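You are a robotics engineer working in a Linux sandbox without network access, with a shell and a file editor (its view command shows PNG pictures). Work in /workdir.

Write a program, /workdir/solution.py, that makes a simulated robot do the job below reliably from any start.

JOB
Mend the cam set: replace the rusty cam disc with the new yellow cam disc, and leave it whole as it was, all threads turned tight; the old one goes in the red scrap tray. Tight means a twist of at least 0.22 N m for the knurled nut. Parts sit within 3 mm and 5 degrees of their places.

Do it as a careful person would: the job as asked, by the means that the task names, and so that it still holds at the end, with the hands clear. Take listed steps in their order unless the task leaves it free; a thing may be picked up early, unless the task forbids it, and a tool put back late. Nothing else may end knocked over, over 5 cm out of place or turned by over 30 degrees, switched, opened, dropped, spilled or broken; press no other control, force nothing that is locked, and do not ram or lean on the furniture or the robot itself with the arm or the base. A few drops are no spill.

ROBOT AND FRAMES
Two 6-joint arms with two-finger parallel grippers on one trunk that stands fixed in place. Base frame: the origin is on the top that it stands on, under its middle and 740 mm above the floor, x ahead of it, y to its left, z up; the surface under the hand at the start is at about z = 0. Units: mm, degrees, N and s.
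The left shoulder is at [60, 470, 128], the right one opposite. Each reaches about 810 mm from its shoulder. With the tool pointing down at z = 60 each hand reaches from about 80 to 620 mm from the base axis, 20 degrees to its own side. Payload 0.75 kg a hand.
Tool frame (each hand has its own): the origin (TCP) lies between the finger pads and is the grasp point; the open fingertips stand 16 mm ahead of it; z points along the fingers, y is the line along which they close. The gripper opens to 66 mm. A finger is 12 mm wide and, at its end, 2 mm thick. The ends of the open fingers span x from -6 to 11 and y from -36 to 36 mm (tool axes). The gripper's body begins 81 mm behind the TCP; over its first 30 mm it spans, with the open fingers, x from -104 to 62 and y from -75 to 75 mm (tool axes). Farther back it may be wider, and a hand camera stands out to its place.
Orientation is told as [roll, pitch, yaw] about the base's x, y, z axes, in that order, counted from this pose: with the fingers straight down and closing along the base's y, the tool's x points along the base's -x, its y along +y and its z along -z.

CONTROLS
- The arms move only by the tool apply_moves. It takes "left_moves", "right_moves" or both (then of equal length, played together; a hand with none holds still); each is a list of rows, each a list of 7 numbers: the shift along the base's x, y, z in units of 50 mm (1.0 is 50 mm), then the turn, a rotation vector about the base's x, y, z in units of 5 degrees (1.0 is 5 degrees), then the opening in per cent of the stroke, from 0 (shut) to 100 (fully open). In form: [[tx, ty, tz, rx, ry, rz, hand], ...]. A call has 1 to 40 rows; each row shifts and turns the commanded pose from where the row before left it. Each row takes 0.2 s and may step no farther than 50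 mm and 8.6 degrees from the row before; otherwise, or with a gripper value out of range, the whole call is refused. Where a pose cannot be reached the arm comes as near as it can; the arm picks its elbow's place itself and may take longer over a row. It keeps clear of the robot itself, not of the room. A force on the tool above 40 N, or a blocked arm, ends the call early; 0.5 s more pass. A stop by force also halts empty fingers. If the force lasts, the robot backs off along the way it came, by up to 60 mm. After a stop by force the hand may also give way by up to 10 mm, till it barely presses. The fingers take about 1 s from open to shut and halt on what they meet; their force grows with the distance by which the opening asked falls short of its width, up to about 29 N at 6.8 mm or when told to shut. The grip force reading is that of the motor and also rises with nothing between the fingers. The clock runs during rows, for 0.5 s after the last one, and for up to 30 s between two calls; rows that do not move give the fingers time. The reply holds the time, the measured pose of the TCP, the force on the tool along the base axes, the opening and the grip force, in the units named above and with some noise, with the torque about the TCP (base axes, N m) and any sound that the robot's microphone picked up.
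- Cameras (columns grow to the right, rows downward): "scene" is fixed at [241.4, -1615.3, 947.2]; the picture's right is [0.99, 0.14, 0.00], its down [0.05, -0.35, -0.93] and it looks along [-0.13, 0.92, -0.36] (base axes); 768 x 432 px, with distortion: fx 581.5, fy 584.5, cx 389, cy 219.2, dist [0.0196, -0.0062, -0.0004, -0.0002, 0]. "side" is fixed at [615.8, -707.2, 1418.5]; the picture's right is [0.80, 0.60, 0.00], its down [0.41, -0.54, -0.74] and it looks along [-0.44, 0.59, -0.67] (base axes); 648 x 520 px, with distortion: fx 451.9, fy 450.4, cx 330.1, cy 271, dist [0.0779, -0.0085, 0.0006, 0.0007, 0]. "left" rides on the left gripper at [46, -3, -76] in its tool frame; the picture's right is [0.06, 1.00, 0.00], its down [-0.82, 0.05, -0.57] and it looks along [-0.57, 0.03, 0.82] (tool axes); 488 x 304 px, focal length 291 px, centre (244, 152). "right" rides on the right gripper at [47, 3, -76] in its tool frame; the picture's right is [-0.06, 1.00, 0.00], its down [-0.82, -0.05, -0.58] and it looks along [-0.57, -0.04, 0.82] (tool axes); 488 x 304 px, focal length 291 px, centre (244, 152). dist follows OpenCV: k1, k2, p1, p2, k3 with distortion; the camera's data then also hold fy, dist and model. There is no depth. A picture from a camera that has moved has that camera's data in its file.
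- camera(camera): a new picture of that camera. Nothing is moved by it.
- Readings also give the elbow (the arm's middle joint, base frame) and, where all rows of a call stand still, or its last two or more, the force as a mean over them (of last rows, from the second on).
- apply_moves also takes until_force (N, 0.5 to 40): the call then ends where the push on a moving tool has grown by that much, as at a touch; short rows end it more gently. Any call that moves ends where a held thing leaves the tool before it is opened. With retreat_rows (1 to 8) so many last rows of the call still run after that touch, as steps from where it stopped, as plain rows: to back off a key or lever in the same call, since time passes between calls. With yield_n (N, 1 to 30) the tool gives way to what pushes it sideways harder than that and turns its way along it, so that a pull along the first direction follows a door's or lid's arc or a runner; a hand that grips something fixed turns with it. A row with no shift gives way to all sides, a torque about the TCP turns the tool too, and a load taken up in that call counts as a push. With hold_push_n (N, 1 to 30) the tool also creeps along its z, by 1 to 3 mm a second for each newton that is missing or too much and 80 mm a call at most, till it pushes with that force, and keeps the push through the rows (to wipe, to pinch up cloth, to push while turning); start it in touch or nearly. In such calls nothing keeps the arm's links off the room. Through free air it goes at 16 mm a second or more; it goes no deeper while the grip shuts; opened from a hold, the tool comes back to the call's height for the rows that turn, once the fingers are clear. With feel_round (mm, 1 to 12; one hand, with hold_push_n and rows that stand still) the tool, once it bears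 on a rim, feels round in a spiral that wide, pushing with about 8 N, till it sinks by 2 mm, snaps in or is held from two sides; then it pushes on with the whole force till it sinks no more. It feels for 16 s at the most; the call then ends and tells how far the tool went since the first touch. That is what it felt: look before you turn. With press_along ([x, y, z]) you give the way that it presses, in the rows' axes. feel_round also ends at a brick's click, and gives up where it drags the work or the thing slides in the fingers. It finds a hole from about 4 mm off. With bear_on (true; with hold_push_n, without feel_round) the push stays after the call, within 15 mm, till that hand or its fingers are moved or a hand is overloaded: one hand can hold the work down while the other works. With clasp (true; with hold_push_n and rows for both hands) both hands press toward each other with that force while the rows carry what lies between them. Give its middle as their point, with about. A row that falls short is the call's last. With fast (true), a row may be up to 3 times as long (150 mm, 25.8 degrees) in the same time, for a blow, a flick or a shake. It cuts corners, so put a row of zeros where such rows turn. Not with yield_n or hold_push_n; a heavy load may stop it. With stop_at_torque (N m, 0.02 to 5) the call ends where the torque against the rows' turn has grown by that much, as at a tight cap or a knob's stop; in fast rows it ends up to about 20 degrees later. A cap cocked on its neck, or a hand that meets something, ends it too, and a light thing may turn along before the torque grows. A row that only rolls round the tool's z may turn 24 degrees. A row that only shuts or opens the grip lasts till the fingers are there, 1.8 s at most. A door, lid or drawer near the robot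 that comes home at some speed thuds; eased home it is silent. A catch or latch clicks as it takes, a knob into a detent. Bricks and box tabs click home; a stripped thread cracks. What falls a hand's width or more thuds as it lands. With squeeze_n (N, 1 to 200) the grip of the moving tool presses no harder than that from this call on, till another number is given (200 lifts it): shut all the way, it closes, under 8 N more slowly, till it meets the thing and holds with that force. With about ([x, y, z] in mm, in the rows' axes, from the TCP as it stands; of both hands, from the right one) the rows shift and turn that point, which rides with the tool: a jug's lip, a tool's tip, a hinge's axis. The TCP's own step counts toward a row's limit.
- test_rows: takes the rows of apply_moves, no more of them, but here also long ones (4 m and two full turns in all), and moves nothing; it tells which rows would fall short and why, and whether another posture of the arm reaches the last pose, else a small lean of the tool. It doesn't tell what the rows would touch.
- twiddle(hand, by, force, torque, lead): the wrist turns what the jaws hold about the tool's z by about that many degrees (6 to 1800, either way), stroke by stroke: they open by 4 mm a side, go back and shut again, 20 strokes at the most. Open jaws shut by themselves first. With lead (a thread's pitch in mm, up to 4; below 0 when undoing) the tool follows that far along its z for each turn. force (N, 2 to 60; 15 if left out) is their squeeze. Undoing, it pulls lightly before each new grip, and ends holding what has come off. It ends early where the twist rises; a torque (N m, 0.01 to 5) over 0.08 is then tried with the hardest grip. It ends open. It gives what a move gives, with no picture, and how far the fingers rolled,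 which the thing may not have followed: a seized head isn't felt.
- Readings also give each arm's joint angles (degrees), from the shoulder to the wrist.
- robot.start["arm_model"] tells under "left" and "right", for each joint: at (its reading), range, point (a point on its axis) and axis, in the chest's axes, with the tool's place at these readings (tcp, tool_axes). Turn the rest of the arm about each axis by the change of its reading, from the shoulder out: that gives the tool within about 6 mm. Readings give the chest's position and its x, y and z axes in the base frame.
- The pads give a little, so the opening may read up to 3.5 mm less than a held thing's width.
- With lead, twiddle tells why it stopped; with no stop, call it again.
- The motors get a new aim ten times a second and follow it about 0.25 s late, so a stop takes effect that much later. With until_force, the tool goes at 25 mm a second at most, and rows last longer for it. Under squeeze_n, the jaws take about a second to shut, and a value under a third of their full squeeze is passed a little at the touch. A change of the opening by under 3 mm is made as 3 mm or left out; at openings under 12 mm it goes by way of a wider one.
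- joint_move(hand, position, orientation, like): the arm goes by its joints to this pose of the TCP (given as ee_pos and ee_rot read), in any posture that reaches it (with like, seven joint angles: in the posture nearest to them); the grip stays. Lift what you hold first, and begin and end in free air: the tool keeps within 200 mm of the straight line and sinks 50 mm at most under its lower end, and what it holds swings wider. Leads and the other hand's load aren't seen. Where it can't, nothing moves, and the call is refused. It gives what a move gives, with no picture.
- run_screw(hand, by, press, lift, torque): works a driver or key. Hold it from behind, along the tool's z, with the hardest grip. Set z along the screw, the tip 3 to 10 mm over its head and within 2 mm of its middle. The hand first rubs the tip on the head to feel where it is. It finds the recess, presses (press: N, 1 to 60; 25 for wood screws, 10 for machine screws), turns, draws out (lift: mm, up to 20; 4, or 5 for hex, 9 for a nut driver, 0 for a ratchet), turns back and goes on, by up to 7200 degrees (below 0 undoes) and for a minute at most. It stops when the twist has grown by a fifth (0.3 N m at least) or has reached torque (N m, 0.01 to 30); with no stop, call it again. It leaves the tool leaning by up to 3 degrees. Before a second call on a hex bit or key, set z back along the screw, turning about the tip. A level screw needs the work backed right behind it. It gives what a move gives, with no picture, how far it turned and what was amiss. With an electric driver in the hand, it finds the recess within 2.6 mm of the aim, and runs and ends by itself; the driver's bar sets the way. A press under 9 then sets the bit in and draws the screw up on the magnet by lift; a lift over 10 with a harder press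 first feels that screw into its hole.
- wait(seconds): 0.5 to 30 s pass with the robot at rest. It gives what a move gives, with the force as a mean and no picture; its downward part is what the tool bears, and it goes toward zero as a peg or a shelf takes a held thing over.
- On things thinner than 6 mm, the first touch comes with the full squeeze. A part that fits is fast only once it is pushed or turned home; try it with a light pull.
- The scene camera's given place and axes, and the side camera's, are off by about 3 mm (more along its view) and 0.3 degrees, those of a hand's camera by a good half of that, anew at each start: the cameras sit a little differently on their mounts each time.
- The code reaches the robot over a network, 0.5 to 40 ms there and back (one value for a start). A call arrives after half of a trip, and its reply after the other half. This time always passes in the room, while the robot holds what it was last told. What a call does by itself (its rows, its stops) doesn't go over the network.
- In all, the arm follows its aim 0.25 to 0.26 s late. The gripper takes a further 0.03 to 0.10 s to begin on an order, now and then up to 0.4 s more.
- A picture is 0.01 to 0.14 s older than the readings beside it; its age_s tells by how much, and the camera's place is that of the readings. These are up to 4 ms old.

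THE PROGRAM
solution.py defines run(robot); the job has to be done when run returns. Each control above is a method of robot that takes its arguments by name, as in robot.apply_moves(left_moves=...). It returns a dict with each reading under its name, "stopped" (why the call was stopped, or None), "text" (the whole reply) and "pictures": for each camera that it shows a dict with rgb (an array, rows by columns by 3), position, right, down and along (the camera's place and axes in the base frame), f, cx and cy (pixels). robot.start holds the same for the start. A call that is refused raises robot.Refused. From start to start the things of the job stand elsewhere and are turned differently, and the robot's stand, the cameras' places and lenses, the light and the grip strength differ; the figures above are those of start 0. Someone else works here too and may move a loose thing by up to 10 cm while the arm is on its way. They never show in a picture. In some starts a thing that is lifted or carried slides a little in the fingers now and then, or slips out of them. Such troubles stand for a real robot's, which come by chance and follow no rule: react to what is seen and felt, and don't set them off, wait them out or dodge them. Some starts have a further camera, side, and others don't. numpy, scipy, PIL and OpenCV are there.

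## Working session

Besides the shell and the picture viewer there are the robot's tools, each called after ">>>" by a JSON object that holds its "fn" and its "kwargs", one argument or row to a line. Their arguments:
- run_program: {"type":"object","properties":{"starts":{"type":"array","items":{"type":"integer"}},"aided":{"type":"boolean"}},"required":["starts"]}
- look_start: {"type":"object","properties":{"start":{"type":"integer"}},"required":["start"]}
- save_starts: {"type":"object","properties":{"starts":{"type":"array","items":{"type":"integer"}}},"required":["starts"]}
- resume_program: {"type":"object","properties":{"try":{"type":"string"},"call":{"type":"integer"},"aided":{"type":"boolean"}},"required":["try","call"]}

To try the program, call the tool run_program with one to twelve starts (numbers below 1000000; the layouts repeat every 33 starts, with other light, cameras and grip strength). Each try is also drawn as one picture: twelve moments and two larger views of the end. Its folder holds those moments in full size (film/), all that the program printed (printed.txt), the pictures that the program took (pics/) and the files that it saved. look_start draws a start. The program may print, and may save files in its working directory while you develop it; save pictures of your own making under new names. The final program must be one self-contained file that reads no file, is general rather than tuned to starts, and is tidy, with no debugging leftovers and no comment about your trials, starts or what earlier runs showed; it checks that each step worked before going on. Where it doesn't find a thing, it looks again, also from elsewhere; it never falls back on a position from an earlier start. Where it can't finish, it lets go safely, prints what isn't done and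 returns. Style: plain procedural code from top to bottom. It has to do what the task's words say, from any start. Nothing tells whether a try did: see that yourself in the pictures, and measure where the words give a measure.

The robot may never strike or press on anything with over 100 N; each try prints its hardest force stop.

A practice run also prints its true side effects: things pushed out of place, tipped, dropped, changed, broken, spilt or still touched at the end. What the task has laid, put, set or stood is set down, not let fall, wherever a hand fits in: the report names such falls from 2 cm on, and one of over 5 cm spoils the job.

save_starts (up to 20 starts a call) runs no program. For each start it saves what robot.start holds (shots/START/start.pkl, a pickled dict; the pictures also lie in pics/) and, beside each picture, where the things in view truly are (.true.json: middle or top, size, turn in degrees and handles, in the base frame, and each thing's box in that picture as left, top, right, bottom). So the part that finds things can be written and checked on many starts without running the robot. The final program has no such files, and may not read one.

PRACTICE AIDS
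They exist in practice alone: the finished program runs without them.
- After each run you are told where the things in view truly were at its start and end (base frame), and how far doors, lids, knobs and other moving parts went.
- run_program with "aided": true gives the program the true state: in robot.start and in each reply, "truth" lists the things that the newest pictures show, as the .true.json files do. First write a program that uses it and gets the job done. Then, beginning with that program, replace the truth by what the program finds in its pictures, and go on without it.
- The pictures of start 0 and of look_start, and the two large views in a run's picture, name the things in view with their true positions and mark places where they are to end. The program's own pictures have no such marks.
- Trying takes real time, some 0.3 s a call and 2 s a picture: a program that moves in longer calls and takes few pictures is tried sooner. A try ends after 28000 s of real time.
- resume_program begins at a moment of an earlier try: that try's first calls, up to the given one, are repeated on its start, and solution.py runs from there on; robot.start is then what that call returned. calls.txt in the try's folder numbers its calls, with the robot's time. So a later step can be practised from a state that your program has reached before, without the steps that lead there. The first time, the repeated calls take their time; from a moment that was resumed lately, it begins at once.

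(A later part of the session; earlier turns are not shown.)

>>> {"fn": "run_program", "kwargs": {
  "starts": [45,53,58,59,61,62,63,41,34,35,36,37]
}}

```text
start 45: the simulator could not run this start; take another

start 53: the program ran to its end; ended at 652 s after 509 calls; force stops 0; side effects: none; picture: runs/024_start53/film.png
truly, at the start (base frame, mm): blue cam disc middle [290.0, -10.0, 34.0], turned 49.0 degrees; yellow cam disc middle [184.0, -89.0, 4.0], turned -118.0 degrees; green cam disc middle [297.0, -9.0, 70.0], turned 49.0 degrees; red cam disc middle [302.0, -10.0, 88.0], turned 49.0 degrees; knurled nut middle [297.0, -9.0, 107.0], turned 49.0 degrees; rusty cam disc middle [302.0, -5.0, 52.0], turned 49.0 degrees; scrap top [466.0, 202.0, 4.0], turned 49.0 degrees; leaflet middle [175.0, 229.0, 133.0], turned 46.0 degrees; red scrap tray middle [466.0, 202.0, 15.0], turned 49.0 degrees
truly, at the end (base frame, mm): blue cam disc middle [290.0, -10.0, 34.0], turned 49.0 degrees; yellow cam disc middle [302.0, -5.0, 52.0], turned 49.0 degrees; green cam disc middle [297.0, -10.0, 70.0], turned 49.0 degrees; red cam disc middle [302.0, -10.0, 88.0], turned 49.0 degrees; knurled nut middle [297.0, -9.0, 107.0], turned -127.0 degrees; rusty cam disc middle [301.0, -235.0, 4.0], turned 34.0 degrees; scrap top [466.0, 202.0, 4.0], turned 49.0 degrees; leaflet middle [175.0, 229.0, 133.0], turned 46.0 degrees; red scrap tray middle [466.0, 202.0, 15.0], turned 49.0 degrees
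green cam disc: stopped in row 5 (right hand): the held thing left the tool; the commanded pose is now the measured one
rusty cam disc: the marks on the table are not to be seen
rusty cam disc: the marks on the table are not to be seen
rusty cam disc: the marks on the table are not to be seen
rusty cam disc: the marks on the table are not to be seen
rusty cam disc: the marks on the table are not to be seen
rusty cam disc: the marks on the table are not to be seen
rusty cam disc: the marks on the table are not to be seen
== END ok False False calls 509 t 651.8 pics 63 real 1136

start 58: the program ran to its end; ended at 367 s after 264 calls; force stops 3, the hardest at 40 N; side effects: none; picture: runs/024_start58/film.png
truly, at the start (base frame, mm): blue cam disc middle [338.0, 84.0, 34.0], turned 46.0 degrees; yellow cam disc middle [322.0, -38.0, 4.0], turned -76.0 degrees; green cam disc middle [346.0, 84.0, 70.0], turned 46.0 degrees; red cam disc middle [351.0, 83.0, 88.0], turned 46.0 degrees; thrust collar middle [346.0, 84.0, 96.0], turned 46.0 degrees; knurled nut middle [346.0, 84.0, 107.0], turned 46.0 degrees; rusty cam disc middle [350.0, 88.0, 52.0], turned 46.0 degrees; scrap top [528.0, 283.0, 4.0], turned 46.0 degrees; leaflet middle [179.0, 228.0, 133.0], turned 40.0 degrees; red scrap tray middle [528.0, 283.0, 15.0], turned 46.0 degrees
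truly, at the end (base frame, mm): blue cam disc middle [338.0, 84.0, 34.0], turned 46.0 degrees; cam spacer middle [346.0, 84.0, 43.0], turned 46.0 degrees; yellow cam disc middle [322.0, -38.0, 4.0], turned -76.0 degrees; cam spacer middle [256.0, 81.0, 5.0], turned 44.0 degrees; green cam disc middle [384.0, 531.0, 4.0], turned -31.0 degrees; cam spacer middle [268.0, 21.0, 5.0], turned -22.0 degrees; red cam disc middle [440.0, 400.0, 4.0], turned 120.0 degrees; thrust collar middle [209.0, 39.0, 4.0], turned 30.0 degrees; knurled nut middle [403.0, 186.0, 7.0], turned -9.0 degrees; rusty cam disc middle [-143.0, 66.0, 4.0], turned 16.0 degrees; scrap top [528.0, 283.0, 4.0], turned 46.0 degrees; leaflet middle [179.0, 228.0, 133.0], turned 40.0 degrees
 is in the way on the table
red cam disc: something is in the way on the table
yellow cam disc: the hand is held back
yellow cam disc: stopped in row 3 (left hand): the force on the tool passed its limit at 40 N (the readings are from after the stop) (hand on the other arm); the commanded pose is now the measured one
yellow cam disc: the hand is held back
yellow cam disc: the hand is held back
yellow cam disc: the hand is held back
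yellow cam disc: the hand is held back
yellow cam disc: the hand is held back
cam set: stopped in row 4 (left hand): the force on the tool passed its limit at 40 N (the readings are from after the stop) (hand on the other arm); the commanded pose is now the measured one
cam set: stopped in row 5 (left hand): the force on the tool passed its limit at 40 N (the readings are from after the stop) (hand on the other arm); the commanded pose is now the measured one
== END ok False False calls 264 t 367.2 pics 32 real 653

start 59: the program ran to its end; ended at 191 s after 130 calls; force stops 0; side effects: none; picture: runs/024_start59/film.png
truly, at the start (base frame, mm): blue cam disc middle [347.0, -117.0, 34.0], turned 137.0 degrees; cam spacer middle [347.0, -109.0, 43.0], turned 137.0 degrees; yellow cam disc middle [459.0, -50.0, 4.0], turned -115.0 degrees; cam spacer middle [347.0, -109.0, 61.0], turned 137.0 degrees; green cam disc middle [347.0, -109.0, 70.0], turned 137.0 degrees; red cam disc middle [348.0, -104.0, 88.0], turned 137.0 degrees; thrust collar middle [347.0, -109.0, 96.0], turned 137.0 degrees; knurled nut middle [347.0, -109.0, 107.0], turned 137.0 degrees; rusty cam disc middle [342.0, -105.0, 52.0], turned 137.0 degrees; scrap top [142.0, 67.0, 4.0], turned 137.0 degrees; leaflet middle [217.0, -281.0, 133.0], turned 145.0 degrees; red scrap tray middle [142.0, 67.0, 15.0], turned 137.0 degrees
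truly, at the end (base frame, mm): blue cam disc middle [347.0, -117.0, 34.0], turned 137.0 degrees; cam spacer middle [347.0, -109.0, 43.0], turned 137.0 degrees; yellow cam disc middle [459.0, -50.0, 4.0], turned -115.0 degrees; cam spacer middle [347.0, -109.0, 61.0], turned 137.0 degrees; green cam disc middle [347.0, -109.0, 70.0], turned 137.0 degrees; red cam disc middle [348.0, -104.0, 88.0], turned 137.0 degrees; thrust collar middle [347.0, -109.0, 96.0], turned 137.0 degrees; knurled nut middle [560.0, -166.0, 7.0], turned 17.0 degrees; rusty cam disc middle [342.0, -105.0, 52.0], turned 137.0 degrees; scrap top [142.0, 67.0, 4.0], turned 137.0 degrees; leaflet middle [217.0, -281.0, 133.0], turned 145.0 degrees; red scrap tray middle [142.0, 67.0, 15.0], turned 137.0 degrees
knurled nut: the fingers missed it
knurled nut: the fingers missed it
knurled nut: the fingers missed it
knurled nut: the fingers missed it
knurled nut: the fingers missed it
knurled nut: the fingers missed it
knurled nut: the fingers missed it
== END ok False True calls 130 t 190.6 pics 12 real 312

start 61: the program ran to its end; ended at 639 s after 469 calls; force stops 0; side effects: none; picture: runs/024_start61/film.png
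truly, at the start (base frame, mm): blue cam disc middle [336.0, -58.0, 34.0], turned 136.0 degrees; yellow cam disc middle [397.0, -146.0, 4.0], turned 28.0 degrees; green cam disc middle [336.0, -50.0, 70.0], turned 136.0 degrees; red cam disc middle [336.0, -45.0, 88.0], turned 136.0 degrees; thrust collar middle [336.0, -50.0, 96.0], turned 136.0 degrees; knurled nut middle [336.0, -50.0, 107.0], turned 136.0 degrees; rusty cam disc middle [331.0, -45.0, 52.0], turned 136.0 degrees; scrap top [133.0, 129.0, 4.0], turned 136.0 degrees; leaflet middle [245.0, -337.0, 133.0], turned 151.0 degrees; red scrap tray middle [133.0, 129.0, 15.0], turned 136.0 degrees
truly, at the end (base frame, mm): blue cam disc middle [336.0, -58.0, 34.0], turned 136.0 degrees; yellow cam disc middle [331.0, -46.0, 52.0], turned 138.0 degrees; green cam disc middle [336.0, -50.0, 70.0], turned 137.0 degrees; red cam disc middle [336.0, -45.0, 88.0], turned 137.0 degrees; thrust collar middle [335.0, -50.0, 96.0], turned 136.0 degrees; knurled nut middle [336.0, -50.0, 107.0], turned 37.0 degrees; rusty cam disc middle [126.0, 123.0, 8.0], turned -132.0 degrees; scrap top [133.0, 129.0, 4.0], turned 136.0 degrees; leaflet middle [245.0, -337.0, 133.0], turned 151.0 degrees; red scrap tray middle [133.0, 129.0, 15.0], turned 136.0 degrees
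rusty cam disc: the marks on the table are not to be seen
== END ok True True calls 469 t 639.4 pics 58 real 1129

start 62: the program ran to its end; ended at 1224 s after 1129 calls; force stops 0; side effects: none; picture: runs/024_start62/film.png
truly, at the start (base frame, mm): blue cam disc middle [285.0, -61.0, 34.0], turned 139.0 degrees; yellow cam disc middle [346.0, 98.0, 4.0], turned -133.0 degrees; green cam disc middle [284.0, -53.0, 70.0], turned 139.0 degrees; red cam disc middle [285.0, -48.0, 88.0], turned 139.0 degrees; thrust collar middle [284.0, -53.0, 96.0], turned 139.0 degrees; knurled nut middle [284.0, -53.0, 107.0], turned 139.0 degrees; rusty cam disc middle [279.0, -49.0, 52.0], turned 139.0 degrees; scrap top [73.0, 115.0, 4.0], turned 139.0 degrees; leaflet middle [163.0, -277.0, 133.0], turned 154.0 degrees; red scrap tray middle [73.0, 115.0, 15.0], turned 139.0 degrees
truly, at the end (base frame, mm): blue cam disc middle [285.0, -61.0, 34.0], turned 139.0 degrees; cam spacer middle [284.0, -53.0, 43.0], turned 139.0 degrees; yellow cam disc middle [246.0, 106.0, 4.0], turned -165.0 degrees; cam spacer middle [199.0, -111.0, 5.0], turned 135.0 degrees; green cam disc middle [492.0, -277.0, 4.0], turned 134.0 degrees; cam spacer middle [383.0, -110.0, 5.0], turned 166.0 degrees; red cam disc middle [427.0, -183.0, 4.0], turned 179.0 degrees; thrust collar middle [159.0, -53.0, 4.0], turned 165.0 degrees; knurled nut middle [335.0, -169.0, 7.0], turned 45.0 degrees; rusty cam disc middle [194.0, 23.0, 4.0], turned 165.0 degrees; scrap top [73.0, 115.0, 4.0], turned 139.0 degrees; leaflet middle [163.0, -277.0, 133.0], turned 154.0 degrees; red scrap tray middle [73.0, 115.0, 15.0], turned 139.0 degrees
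yellow cam disc: it could not be taken
yellow cam disc: it could not be taken
yellow cam disc: it could not be taken
yellow cam disc: it could not be taken
yellow cam disc: it could not be taken
yellow cam disc: it could not be taken
yellow cam disc: it could not be taken
== END ok False True calls 1129 t 1224.3 pics 137 real 1894

start 63: the program ran to its end; ended at 600 s after 423 calls; force stops 0; side effects: none; picture: runs/024_start63/film.png
truly, at the start (base frame, mm): blue cam disc middle [316.0, -63.0, 34.0], turned 136.0 degrees; cam spacer middle [316.0, -55.0, 43.0], turned 136.0 degrees; yellow cam disc middle [432.0, -87.0, 4.0], turned -53.0 degrees; cam spacer middle [316.0, -55.0, 61.0], turned 136.0 degrees; green cam disc middle [316.0, -55.0, 70.0], turned 136.0 degrees; red cam disc middle [317.0, -50.0, 88.0], turned 136.0 degrees; thrust collar middle [316.0, -55.0, 96.0], turned 136.0 degrees; knurled nut middle [316.0, -55.0, 107.0], turned 136.0 degrees; rusty cam disc middle [311.0, -51.0, 52.0], turned 136.0 degrees; scrap top [116.0, 126.0, 4.0], turned 136.0 degrees; leaflet middle [163.0, -237.0, 133.0], turned 137.0 degrees; red scrap tray middle [116.0, 126.0, 15.0], turned 136.0 degrees
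truly, at the end (base frame, mm): blue cam disc middle [316.0, -63.0, 34.0], turned 136.0 degrees; cam spacer middle [316.0, -55.0, 43.0], turned 136.0 degrees; yellow cam disc middle [312.0, -51.0, 52.0], turned 138.0 degrees; cam spacer middle [316.0, -55.0, 61.0], turned 136.0 degrees; green cam disc middle [316.0, -55.0, 70.0], turned 137.0 degrees; red cam disc middle [317.0, -50.0, 88.0], turned 136.0 degrees; thrust collar middle [316.0, -55.0, 96.0], turned 136.0 degrees; knurled nut middle [316.0, -55.0, 107.0], turned 61.0 degrees; rusty cam disc middle [534.0, -280.0, 4.0], turned 134.0 degrees; scrap top [116.0, 126.0, 4.0], turned 136.0 degrees; leaflet middle [163.0, -237.0, 133.0], turned 137.0 degrees; red scrap tray middle [116.0, 126.0, 15.0], turned 136.0 degrees
rusty cam disc: the marks on the table are not to be seen
rusty cam disc: the marks on the table are not to be seen
rusty cam disc: the marks on the table are not to be seen
rusty cam disc: the marks on the table are not to be seen
rusty cam disc: the marks on the table are not to be seen
rusty cam disc: the marks on the table are not to be seen
rusty cam disc: the marks on the table are not to be seen
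== END ok False False calls 423 t 600.3 pics 41 real 1074

start 41: the program ran to its end; ended at 538 s after 393 calls; force stops 0; side effects: none; picture: runs/024_start41/film.png
truly, at the start (base frame, mm): blue cam disc middle [192.0, -157.0, 34.0], turned -45.0 degrees; cam spacer middle [192.0, -165.0, 43.0], turned -45.0 degrees; yellow cam disc middle [265.0, -26.0, 4.0], turned -166.0 degrees; green cam disc middle [192.0, -165.0, 70.0], turned -45.0 degrees; red cam disc middle [191.0, -170.0, 88.0], turned -45.0 degrees; thrust collar middle [192.0, -165.0, 96.0], turned -45.0 degrees; knurled nut middle [192.0, -165.0, 107.0], turned -45.0 degrees; rusty cam disc middle [196.0, -170.0, 52.0], turned -45.0 degrees; scrap top [388.0, -351.0, 4.0], turned -45.0 degrees; red scrap tray middle [388.0, -351.0, 15.0], turned -45.0 degrees
truly, at the end (base frame, mm): blue cam disc middle [192.0, -157.0, 34.0], turned -45.0 degrees; cam spacer middle [191.0, -165.0, 43.0], turned -46.0 degrees; yellow cam disc middle [196.0, -170.0, 52.0], turned -45.0 degrees; green cam disc middle [191.0, -165.0, 70.0], turned -46.0 degrees; red cam disc middle [191.0, -170.0, 88.0], turned -46.0 degrees; thrust collar middle [192.0, -165.0, 96.0], turned -46.0 degrees; knurled nut middle [192.0, -165.0, 107.0], turned -132.0 degrees; rusty cam disc middle [380.0, -355.0, 8.0], turned -141.0 degrees; scrap top [388.0, -351.0, 4.0], turned -45.0 degrees; red scrap tray middle [388.0, -351.0, 15.0], turned -45.0 degrees
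== END ok True True calls 393 t 538.2 pics 44 real 942

start 34: the program ran to its end; ended at 629 s after 476 calls; force stops 0; side effects: none; picture: runs/024_start34/film.png
truly, at the start (base frame, mm): blue cam disc middle [144.0, -120.0, 34.0], turned 91.0 degrees; yellow cam disc middle [153.0, -249.0, 4.0], turned 37.0 degrees; green cam disc middle [150.0, -115.0, 70.0], turned 91.0 degrees; red cam disc middle [153.0, -112.0, 88.0], turned 91.0 degrees; thrust collar middle [150.0, -115.0, 96.0], turned 91.0 degrees; knurled nut middle [150.0, -115.0, 107.0], turned 91.0 degrees; rusty cam disc middle [149.0, -108.0, 52.0], turned 91.0 degrees; scrap top [136.0, 155.0, 4.0], turned 91.0 degrees
truly, at the end (base frame, mm): blue cam disc middle [144.0, -120.0, 34.0], turned 91.0 degrees; yellow cam disc middle [149.0, -108.0, 52.0], turned 92.0 degrees; green cam disc middle [150.0, -115.0, 70.0], turned 92.0 degrees; red cam disc middle [153.0, -112.0, 88.0], turned 92.0 degrees; thrust collar middle [150.0, -115.0, 96.0], turned 90.0 degrees; knurled nut middle [150.0, -115.0, 107.0], turned -23.0 degrees; rusty cam disc middle [129.0, 152.0, 8.0], turned 179.0 degrees; scrap top [136.0, 155.0, 4.0], turned 91.0 degrees
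== END ok True True calls 476 t 628.8 pics 55 real 1087

start 35: the program ran to its end; ended at 642 s after 482 calls; force stops 0; side effects: none; picture: runs/024_start35/film.png
truly, at the start (base frame, mm): blue cam disc middle [112.0, -72.0, 34.0], turned 97.0 degrees; yellow cam disc middle [31.0, -139.0, 4.0], turned 73.0 degrees; green cam disc middle [117.0, -66.0, 70.0], turned 97.0 degrees; red cam disc middle [120.0, -63.0, 88.0], turned 97.0 degrees; thrust collar middle [117.0, -66.0, 96.0], turned 97.0 degrees; knurled nut middle [117.0, -66.0, 107.0], turned 97.0 degrees; rusty cam disc middle [116.0, -59.0, 52.0], turned 97.0 degrees; scrap top [75.0, 201.0, 4.0], turned 97.0 degrees; red scrap tray middle [75.0, 201.0, 15.0], turned 97.0 degrees
truly, at the end (base frame, mm): blue cam disc middle [112.0, -72.0, 34.0], turned 97.0 degrees; yellow cam disc middle [116.0, -60.0, 52.0], turned 97.0 degrees; green cam disc middle [117.0, -66.0, 70.0], turned 97.0 degrees; red cam disc middle [120.0, -63.0, 88.0], turned 96.0 degrees; thrust collar middle [117.0, -66.0, 96.0], turned 97.0 degrees; knurled nut middle [117.0, -66.0, 107.0], turned 156.0 degrees; rusty cam disc middle [338.0, -270.0, 4.0], turned 120.0 degrees; scrap top [75.0, 201.0, 4.0], turned 97.0 degrees; red scrap tray middle [75.0, 201.0, 15.0], turned 97.0 degrees
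rusty cam disc: something is in the way on the table
rusty cam disc: something is in the way on the table
rusty cam disc: stopped in row 3 (left hand): the arm was blocked; the commanded pose is now the measured one
rusty cam disc: the tray is not where it was
rusty cam disc: the tray is not where it was
rusty cam disc: the tray is not where it was
rusty cam disc: the tray is not where it was
rusty cam disc: the tray is not where it was
rusty cam disc: the tray is not where it was
== END ok False False calls 482 t 642.1 pics 61 real 1139

start 36: the program ran to its end; ended at 630 s after 452 calls; force stops 0; side effects: none; picture: runs/024_start36/film.png
truly, at the start (base frame, mm): blue cam disc middle [94.0, -122.0, 34.0], turned 91.0 degrees; yellow cam disc middle [93.0, -221.0, 4.0], turned -172.0 degrees; green cam disc middle [100.0, -117.0, 70.0], turned 91.0 degrees; red cam disc middle [103.0, -114.0, 88.0], turned 91.0 degrees; thrust collar middle [100.0, -117.0, 96.0], turned 91.0 degrees; knurled nut middle [100.0, -117.0, 107.0], turned 91.0 degrees; rusty cam disc middle [99.0, -110.0, 52.0], turned 91.0 degrees; scrap top [86.0, 153.0, 4.0], turned 91.0 degrees
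truly, at the end (base frame, mm): blue cam disc middle [94.0, -122.0, 34.0], turned 91.0 degrees; yellow cam disc middle [100.0, -110.0, 52.0], turned 91.0 degrees; green cam disc middle [100.0, -117.0, 70.0], turned 90.0 degrees; red cam disc middle [104.0, -114.0, 88.0], turned 90.0 degrees; thrust collar middle [100.0, -117.0, 96.0], turned 92.0 degrees; knurled nut middle [100.0, -117.0, 107.0], turned 67.0 degrees; rusty cam disc middle [77.0, 147.0, 8.0], turned -175.0 degrees; scrap top [86.0, 153.0, 4.0], turned 91.0 degrees
red cam disc: stopped in row 3 (right hand): the held thing left the tool; the commanded pose is now the measured one
== END ok True True calls 452 t 630.4 pics 56 real 1078

start 37: the program ran to its end; ended at 611 s after 458 calls; force stops 0; side effects: none; picture: runs/024_start37/film.png
truly, at the start (base frame, mm): blue cam disc middle [102.0, -131.0, 34.0], turned 92.0 degrees; cam spacer middle [107.0, -125.0, 43.0], turned 92.0 degrees; yellow cam disc middle [112.0, -281.0, 4.0], turned 40.0 degrees; green cam disc middle [107.0, -125.0, 70.0], turned 92.0 degrees; red cam disc middle [111.0, -122.0, 88.0], turned 92.0 degrees; thrust collar middle [107.0, -125.0, 96.0], turned 92.0 degrees; knurled nut middle [107.0, -125.0, 107.0], turned 92.0 degrees; rusty cam disc middle [107.0, -119.0, 52.0], turned 92.0 degrees; scrap top [89.0, 144.0, 4.0], turned 92.0 degrees
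truly, at the end (base frame, mm): blue cam disc middle [102.0, -131.0, 34.0], turned 92.0 degrees; cam spacer middle [107.0, -125.0, 43.0], turned 92.0 degrees; yellow cam disc middle [107.0, -119.0, 52.0], turned 92.0 degrees; green cam disc middle [107.0, -125.0, 70.0], turned 91.0 degrees; red cam disc middle [111.0, -122.0, 88.0], turned 91.0 degrees; thrust collar middle [107.0, -126.0, 96.0], turned 110.0 degrees; knurled nut middle [107.0, -125.0, 107.0], turned -55.0 degrees; rusty cam disc middle [80.0, 142.0, 8.0], turned -179.0 degrees; scrap top [89.0, 144.0, 4.0], turned 92.0 degrees
thrust collar: stopped in row 5 (right hand): the held thing left the tool; the commanded pose is now the measured one
== END ok True True calls 458 t 611.4 pics 55 real 1082
```

```bash
cd /workdir; cut -c1-190 runs/024_start58/log.txt | grep -v "turn_about"
```

```text
== 0 find the things call 0 t=0
    size_up S=[350.  70.] L=[183.6  227.07  39.96] T=[530. 280.  48.] Y=[330. -45.]
   [1 t=2.1 apply_moves] ['right hand out of reach, approached as far as the arm can: row 3 (row 3: joint 5 at its end (1 is at the shoulder); short by 9.0 mm and 0.0 degrees)'] 
    learn_from right False n=17 links=0 e=[ 0. -0. -0.  0.  0. -0.] [0.   0.   1.51]
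    learn_from right False n=25 links=0 e=[-0. -0. -0.  0.  0. -0.] [0.   0.   1.47]
    learn_from right True n=33 links=8 e=[-0.    0.19 -0.01  1.16 -0.76 -1.3 ] [-0.27 -0.09  1.51]
    learn_from right True n=36 links=24 e=[-0.    0.02  0.43  1.05 -1.35 -1.51] [-0.01  0.4   1.36]
    learn_from left False n=23 links=0 e=[-0.  0. -0. -0. -0. -0.] [-0.  -0.  -1.3]
    learn_from left False n=9 links=0 e=[-0. -0.  0.  0.  0.  0.] [-0.    0.   -1.33]
    learn_from left False n=18 links=0 e=[ 0. -0. -0. -0.  0.  0.] [ 0.    0.   -1.22]
    learn_from left True n=18 links=8 e=[ 0.   -0.02  0.08 -0.16 -0.4  -1.83] [-0.35 -0.2  -1.22]
    size_up S=[335.  80.] L=[180.1 226.5  40. ] T=[530. 285.  42.] Y=[325. -40.]
== 1 measure the cam set call 27 t=30.4
    learn_from left True n=31 links=13 e=[ 0.    0.2  -0.07 -0.09 -0.29 -1.81] [-0.89 -0.13 -1.18]
    learn_from left True n=29 links=17 e=[-0.    0.4  -0.29 -0.05 -0.12 -1.83] [-0.42  0.51 -1.17]
    learn_from left True n=34 links=23 e=[-0.    0.42 -0.36 -0.06 -0.   -1.84] [-0.39  0.68 -1.2 ]
    learn_from left True n=32 links=19 e=[ 0.    0.4  -0.37 -0.05  0.05 -1.85] [-0.41  0.71 -1.17]
    match_shape #11 nut 0.67 [347.  83. 114.] yaw 0
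    fit_part nut [347.51  83.09 112.75] yaw -0.0 q=0.96
    match_shape #11 red 0.45 [346.76  83.09  92.  ] yaw 44
    fit_part red [347.05  83.26  92.  ] yaw 46.2 q=1.00
    size_up S=[347.51  83.09] L=[181.05 227.84  39.95] T=[530. 280.  42.] Y=[325. -40.]
== 2 unscrew the nut call 39 t=49.8
    feel_down f=5 h=0.2 xy=[-0.52 -0.08]
    spot_part #12 nut r14 d=[-0.07 -0.3  -0.  ] yaw=0.0 tilt=0.0 q=0.82
    park left at [410.33 171.6 ]
== 3 take off the thrust collar call 87 t=140.0
    shut_on True w=38.8 op=36.8 d=[-0.04 -0.45  0.29]
    feel_down f=5 h=-0.0 xy=[-0.12  2.41]
    spot_part #13 collar r14 d=[-0.    2.48  0.  ] yaw=0.0 tilt=0.0 q=0.93
    park left at [206.92  17.51]
== 4 take off the red cam disc call 101 t=159.9
    shut_on True w=49.7 op=48.5 d=[0.03 0.34 0.45]
   [113 t=179.0 apply_moves] ['left hand out of reach, approached as far as the arm can: row 3 (row 3: the arm would meet the other arm; short by 25.0 mm and 2.0 degrees)'] 
   [114 t=179.7 apply_moves] ['left hand out of reach, approached as far as the arm can: row 1 (row 1: the arm would meet the other arm; short by 3.0 mm and 0.0 degrees)'] 
   [115 t=180.5 apply_moves] ['left hand out of reach, approached as far as the arm can: row 1 (row 1: the arm would meet the other arm; short by 4.0 mm and 0.0 degrees)'] 
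    feel_down f=5 h=110.6 xy=[147.54  72.06]
   [116 t=187.9 apply_moves] ['left hand out of reach, approached as far as the arm can: row 5 (row 5: joint 5 at its end (1 is at the shoulder); short by 27.0 mm and 0.0 degrees)', 'the lef
    feel_down f=8 h=201.9 xy=[262.59 126.44]
    spot_part #14 red r10 d=[-0.48 -0.42 -0.38] yaw=-0.3 tilt=0.8 q=1.00
red cam disc: something is in the way on the table
   [121 t=192.7 apply_moves] ['left hand out of reach, approached as far as the arm can: row 1 (row 1: the arm is stretched; short by 36.0 mm and 1.0 degrees)'] 
    feel_down f=5 h=194.3 xy=[-35.39 -27.6 ]
   [123 t=194.6 apply_moves] ['left hand out of reach, approached as far as the arm can: row 1 (row 1: joint 5 at its end (1 is at the shoulder); short by 9.0 mm and 0.0 degrees)'] 
    feel_down f=8 h=192.1 xy=[-35.27 -27.52]
    spot_part #15 red r10 d=[-0.01  0.    0.05] yaw=0.0 tilt=0.2 q=1.00
red cam disc: something is in the way on the table
    feel_down f=5 h=18.1 xy=[-29.27 -17.48]
    feel_down f=8 h=0.9 xy=[-10.11   0.15]
    spot_part #16 red r14 d=[-9.95 -0.57 -0.01] yaw=-0.6 tilt=0.0 q=0.99
    park left at [448.93 381.9 ]
== 5 take off the upper spacer call 135 t=210.6
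    shut_on True w=32.4 op=30.2 d=[-0.74 -0.56 -0.67]
   [145 t=224.4 apply_moves] ['left hand out of reach, approached as far as the arm can: row 10 (row 10: the arm would meet the other arm; short by 3.0 mm and 2.0 degrees)'] 
    feel_down f=5 h=-0.6 xy=[-0.91 -0.23]
    spot_part #17 spacer r14 d=[-0.36 -0.11  0.  ] yaw=-0.0 tilt=0.0 q=0.96
    park left at [257.07  16.84]
== 6 take off the green cam disc call 151 t=232.3
   [152 t=233.3 apply_moves] ['left hand out of reach, approached as far as the arm can: row 2 (row 2: the arm would meet the other arm; short by 21.0 mm and 0.0 degrees)'] 
    shut_on True w=43.8 op=43.0 d=[-0.32  0.81 -0.58]
    feel_down f=5 h=-1.2 xy=[-3.3   0.87]
    spot_part #18 green r14 d=[-4.04  1.28 -0.02] yaw=-1.0 tilt=0.0 q=1.00
    park left at [382.66 536.31]
== 7 take off the lower spacer call 164 t=250.4
    shut_on True w=32.4 op=31.0 d=[-0.63  0.44 -0.8 ]
    feel_down f=5 h=-1.2 xy=[2.31 0.14]
    spot_part #19 spacer r14 d=[ 2.35 -0.25  0.  ] yaw=0.0 tilt=0.0 q=0.96
    park left at [249.32  67.37]
== 8 take off the rusty cam disc call 178 t=269.0
    shut_on True w=51.7 op=50.2 d=[-0.4   0.12 -0.74]
    feel_down f=5 h=-0.5 xy=[ 0.85 -1.05]
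    spot_part #20 rusty r14 d=[ 0.62 -1.55  0.02] yaw=1.4 tilt=0.0 q=0.83
    park left at [-152.44   63.91]
== 9 put on the yellow cam disc call 193 t=293.9
    match_shape #21 yellow 0.81 [322. -31.   8.] yaw -75
   [197 t=304.0 apply_moves] ['left hand out of reach, approached as far as the arm can: row 2 (row 2: the arm would meet the other arm; short by 13.0 mm and 3.0 degrees)'] 
    spot_part #22 yellow r29 d=[-0.45 -0.94 -0.  ] yaw=-76.5 tilt=0.0 q=0.82
   [200 t=307.3 apply_moves] ['left hand out of reach, approached as far as the arm can: row 1 (row 1: the arm would meet the other arm; short by 24.0 mm and 5.0 degrees)'] 
    spot_part #23 yellow r14 d=[ 0.32  0.12 -0.  ] yaw=-3.3 tilt=0.0 q=0.73
   [203 t=309.5 apply_moves] ['left hand out of reach, approached as far as the arm can: row 3 (row 3: the arm would meet the other arm; short by 19.0 mm and 4.0 degrees)'] 
   [204 t=310.2 apply_moves] ['left hand out of reach, approached as far as the arm can: row 1 (row 1: the arm would meet the other arm; short by 13.0 mm and 4.0 degrees)'] 
   [205 t=310.9 apply_moves] ['left hand out of reach, approached as far as the arm can: row 1 (row 1: the arm would meet the other arm; short by 14.0 mm and 4.0 degrees)'] 
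   [206 t=311.6 apply_moves] ['left hand out of reach, approached as far as the arm can: row 1 (row 1: the arm would meet the other arm; short by 14.0 mm and 4.0 degrees)'] 
yellow cam disc: the hand is held back
   [208 t=315.0 apply_moves] ['left hand out of reach, approached as far as the arm can: row 2 (row 2: the arm would meet the other arm; short by 36.0 mm and 3.0 degrees)'] 
    spot_part #24 yellow r14 None
    spot_part #24 yellow r29 None
    match_shape #25 yellow 0.85 [321.88 -31.82   8.  ] yaw -75
   [214 t=319.5 apply_moves] ['left hand out of reach, approached as far as the arm can: row 3 (row 3: the arm would meet the other arm; short by 17.0 mm and 0.0 degrees)'] 
    spot_part #26 yellow r29 d=[-0.55  0.06 -0.  ] yaw=7.3 tilt=0.0 q=0.91
   [217 t=322.1 apply_moves] ['stops so far: 1, the hardest at 40 N', 'stopped in row 3 (left hand): the force on the tool passed its limit at 40 N (the readings are from after the stop) (ha
yellow cam disc: stopped in row 3 (left hand): the force on the tool passed its limit at 40 N (the readings are from after the stop) (hand on the other arm); the commanded pose is now the me
   [218 t=323.6 wait] ['stops so far: 1, the hardest at 40 N'] 
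   [219 t=325.4 apply_moves] ['left hand out of reach, approached as far as the arm can: row 4 (row 4: the arm would meet the other arm; short by 35.0 mm and 4.0 degrees)', 'stops so far: 1,
   [220 t=326.4 wait] ['stops so far: 1, the hardest at 40 N'] 
    spot_part #27 yellow r14 d=[ 0.85  0.38 -0.  ] yaw=-3.4 tilt=0.0 q=0.92
   [222 t=327.2 apply_moves] ['left hand out of reach, approached as far as the arm can: row 1 (row 1: the arm would meet the other arm; short by 14.0 mm and 3.0 degrees)', 'stops so far: 1,
   [223 t=327.9 apply_moves] ['left hand out of reach, approached as far as the arm can: row 1 (row 1: the arm would meet the other arm; short by 15.0 mm and 3.0 degrees)', 'stops so far: 1,
   [224 t=328.7 apply_moves] ['left hand out of reach, approached as far as the arm can: row 1 (row 1: the arm would meet the other arm; short by 14.0 mm and 3.0 degrees)', 'stops so far: 1,
   [225 t=329.4 apply_moves] ['left hand out of reach, approached as far as the arm can: row 1 (row 1: the arm would meet the other arm; short by 14.0 mm and 3.0 degrees)', 'stops so far: 1,
yellow cam disc: the hand is held back
   [226 t=330.9 wait] ['stops so far: 1, the hardest at 40 N'] 
   [227 t=332.3 apply_moves] ['left hand out of reach, approached as far as the arm can: row 1 (row 1: the arm would meet the other arm; short by 29.0 mm and 7.0 degrees)', 'stops so far: 1,
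   [228 t=333.3 wait] ['stops so far: 1, the hardest at 40 N'] 
    spot_part #28 yellow r14 d=[-0.45  0.02 -0.  ] yaw=2.5 tilt=0.0 q=0.93
   [230 t=334.1 apply_moves] ['left hand out of reach, approached as far as the arm can: row 1 (row 1: the arm would meet the other arm; short by 15.0 mm and 3.0 degrees)', 'stops so far: 1,
   [231 t=334.8 apply_moves] ['left hand out of reach, approached as far as the arm can: row 1 (row 1: the arm would meet the other arm; short by 14.0 mm and 3.0 degrees)', 'stops so far: 1,
   [232 t=335.5 apply_moves] ['left hand out of reach, approached as far as the arm can: row 1 (row 1: the arm would meet the other arm; short by 15.0 mm and 3.0 degrees)', 'stops so far: 1,
   [233 t=336.2 apply_moves] ['left hand out of reach, approached as far as the arm can: row 1 (row 1: the arm would meet the other arm; short by 15.0 mm and 3.0 degrees)', 'stops so far: 1,
yellow cam disc: the hand is held back
   [234 t=337.8 wait] ['stops so far: 1, the hardest at 40 N'] 
   [235 t=339.2 apply_moves] ['left hand out of reach, approached as far as the arm can: row 1 (row 1: the arm would meet the other arm; short by 28.0 mm and 7.0 degrees)', 'stops so far: 1,
   [236 t=340.2 wait] ['stops so far: 1, the hardest at 40 N'] 
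    spot_part #29 yellow r14 d=[ 0.03 -0.31 -0.  ] yaw=1.6 tilt=0.0 q=0.86
   [238 t=341.0 apply_moves] ['left hand out of reach, approached as far as the arm can: row 1 (row 1: the arm would meet the other arm; short by 15.0 mm and 2.0 degrees)', 'stops so far: 1,
   [239 t=341.7 apply_moves] ['left hand out of reach, approached as far as the arm can: row 1 (row 1: the arm would meet the other arm; short by 15.0 mm and 2.0 degrees)', 'stops so far: 1,
   [240 t=342.4 apply_moves] ['left hand out of reach, approached as far as the arm can: row 1 (row 1: the arm would meet the other arm; short by 15.0 mm and 2.0 degrees)', 'stops so far: 1,
   [241 t=343.2 apply_moves] ['left hand out of reach, approached as far as the arm can: row 1 (row 1: the arm would meet the other arm; short by 15.0 mm and 2.0 degrees)', 'stops so far: 1,
yellow cam disc: the hand is held back
   [242 t=344.7 wait] ['stops so far: 1, the hardest at 40 N'] 
   [243 t=345.8 apply_moves] ['left hand out of reach, approached as far as the arm can: row 1 (row 1: the arm would meet the other arm; short by 34.0 mm and 3.0 degrees)', 'stops so far: 1,
   [244 t=346.8 wait] ['stops so far: 1, the hardest at 40 N'] 
    spot_part #30 yellow r14 d=[ 0.31  0.49 -0.  ] yaw=-4.7 tilt=0.0 q=0.85
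   [246 t=347.6 apply_moves] ['left hand out of reach, approached as far as the arm can: row 1 (row 1: the arm would meet the other arm; short by 15.0 mm and 3.0 degrees)', 'stops so far: 1,
   [247 t=348.3 apply_moves] ['left hand out of reach, approached as far as the arm can: row 1 (row 1: the arm would meet the other arm; short by 15.0 mm and 3.0 degrees)', 'stops so far: 1,
   [248 t=349.0 apply_moves] ['left hand out of reach, approached as far as the arm can: row 1 (row 1: the arm would meet the other arm; short by 15.0 mm and 3.0 degrees)', 'stops so far: 1,
   [249 t=349.8 apply_moves] ['left hand out of reach, approached as far as the arm can: row 1 (row 1: the arm would meet the other arm; short by 15.0 mm and 3.0 degrees)', 'stops so far: 1,
yellow cam disc: the hand is held back
   [250 t=351.3 wait] ['stops so far: 1, the hardest at 40 N'] 
   [251 t=352.7 apply_moves] ['left hand out of reach, approached as far as the arm can: row 1 (row 1: the arm would meet the other arm; short by 28.0 mm and 7.0 degrees)', 'stops so far: 1,
   [252 t=353.7 wait] ['stops so far: 1, the hardest at 40 N'] 
    spot_part #31 yellow r14 d=[-0.43 -0.34 -0.  ] yaw=4.6 tilt=0.0 q=0.82
   [254 t=354.4 apply_moves] ['left hand out of reach, approached as far as the arm can: row 1 (row 1: the arm would meet the other arm; short by 15.0 mm and 2.0 degrees)', 'stops so far: 1,
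   [255 t=355.2 apply_moves] ['left hand out of reach, approached as far as the arm can: row 1 (row 1: the arm would meet the other arm; short by 15.0 mm and 2.0 degrees)', 'stops so far: 1,
   [256 t=355.9 apply_moves] ['left hand out of reach, approached as far as the arm can: row 1 (row 1: the arm would meet the other arm; short by 14.0 mm and 2.0 degrees)', 'stops so far: 1,
   [257 t=356.6 apply_moves] ['left hand out of reach, approached as far as the arm can: row 1 (row 1: the arm would meet the other arm; short by 15.0 mm and 2.0 degrees)', 'stops so far: 1,
yellow cam disc: the hand is held back
   [258 t=358.1 wait] ['stops so far: 1, the hardest at 40 N'] 
   [259 t=359.8 apply_moves] ['stops so far: 2, the hardest at 40 N', 'stopped in row 4 (left hand): the force on the tool passed its limit at 40 N (the readings are from after the stop) (ha
cam set: stopped in row 4 (left hand): the force on the tool passed its limit at 40 N (the readings are from after the stop) (hand on the other arm); the commanded pose is now the measured o
   [260 t=361.3 wait] ['stops so far: 2, the hardest at 40 N'] 
   [261 t=363.4 apply_moves] ['left hand out of reach, approached as far as the arm can: row 4 (row 4: the arm would meet the other arm; short by 30.0 mm and 2.0 degrees)', 'stops so far: 3,
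cam set: stopped in row 5 (left hand): the force on the tool passed its limit at 40 N (the readings are from after the stop) (hand on the other arm); the commanded pose is now the measured o
   [262 t=364.9 wait] ['stops so far: 3, the hardest at 40 N'] 
   [263 t=365.8 apply_moves] ['right hand out of reach, approached as far as the arm can: row 1 (row 1: the arm would meet the other arm; short by 19.0 mm and 4.0 degrees)', 'the left wrist 
   [264 t=367.2 apply_moves] ['left hand out of reach, approached as far as the arm can: row 1 (row 1: the arm would meet the other arm; short by 16.0 mm and 3.0 degrees)', 'the left wrist l
```

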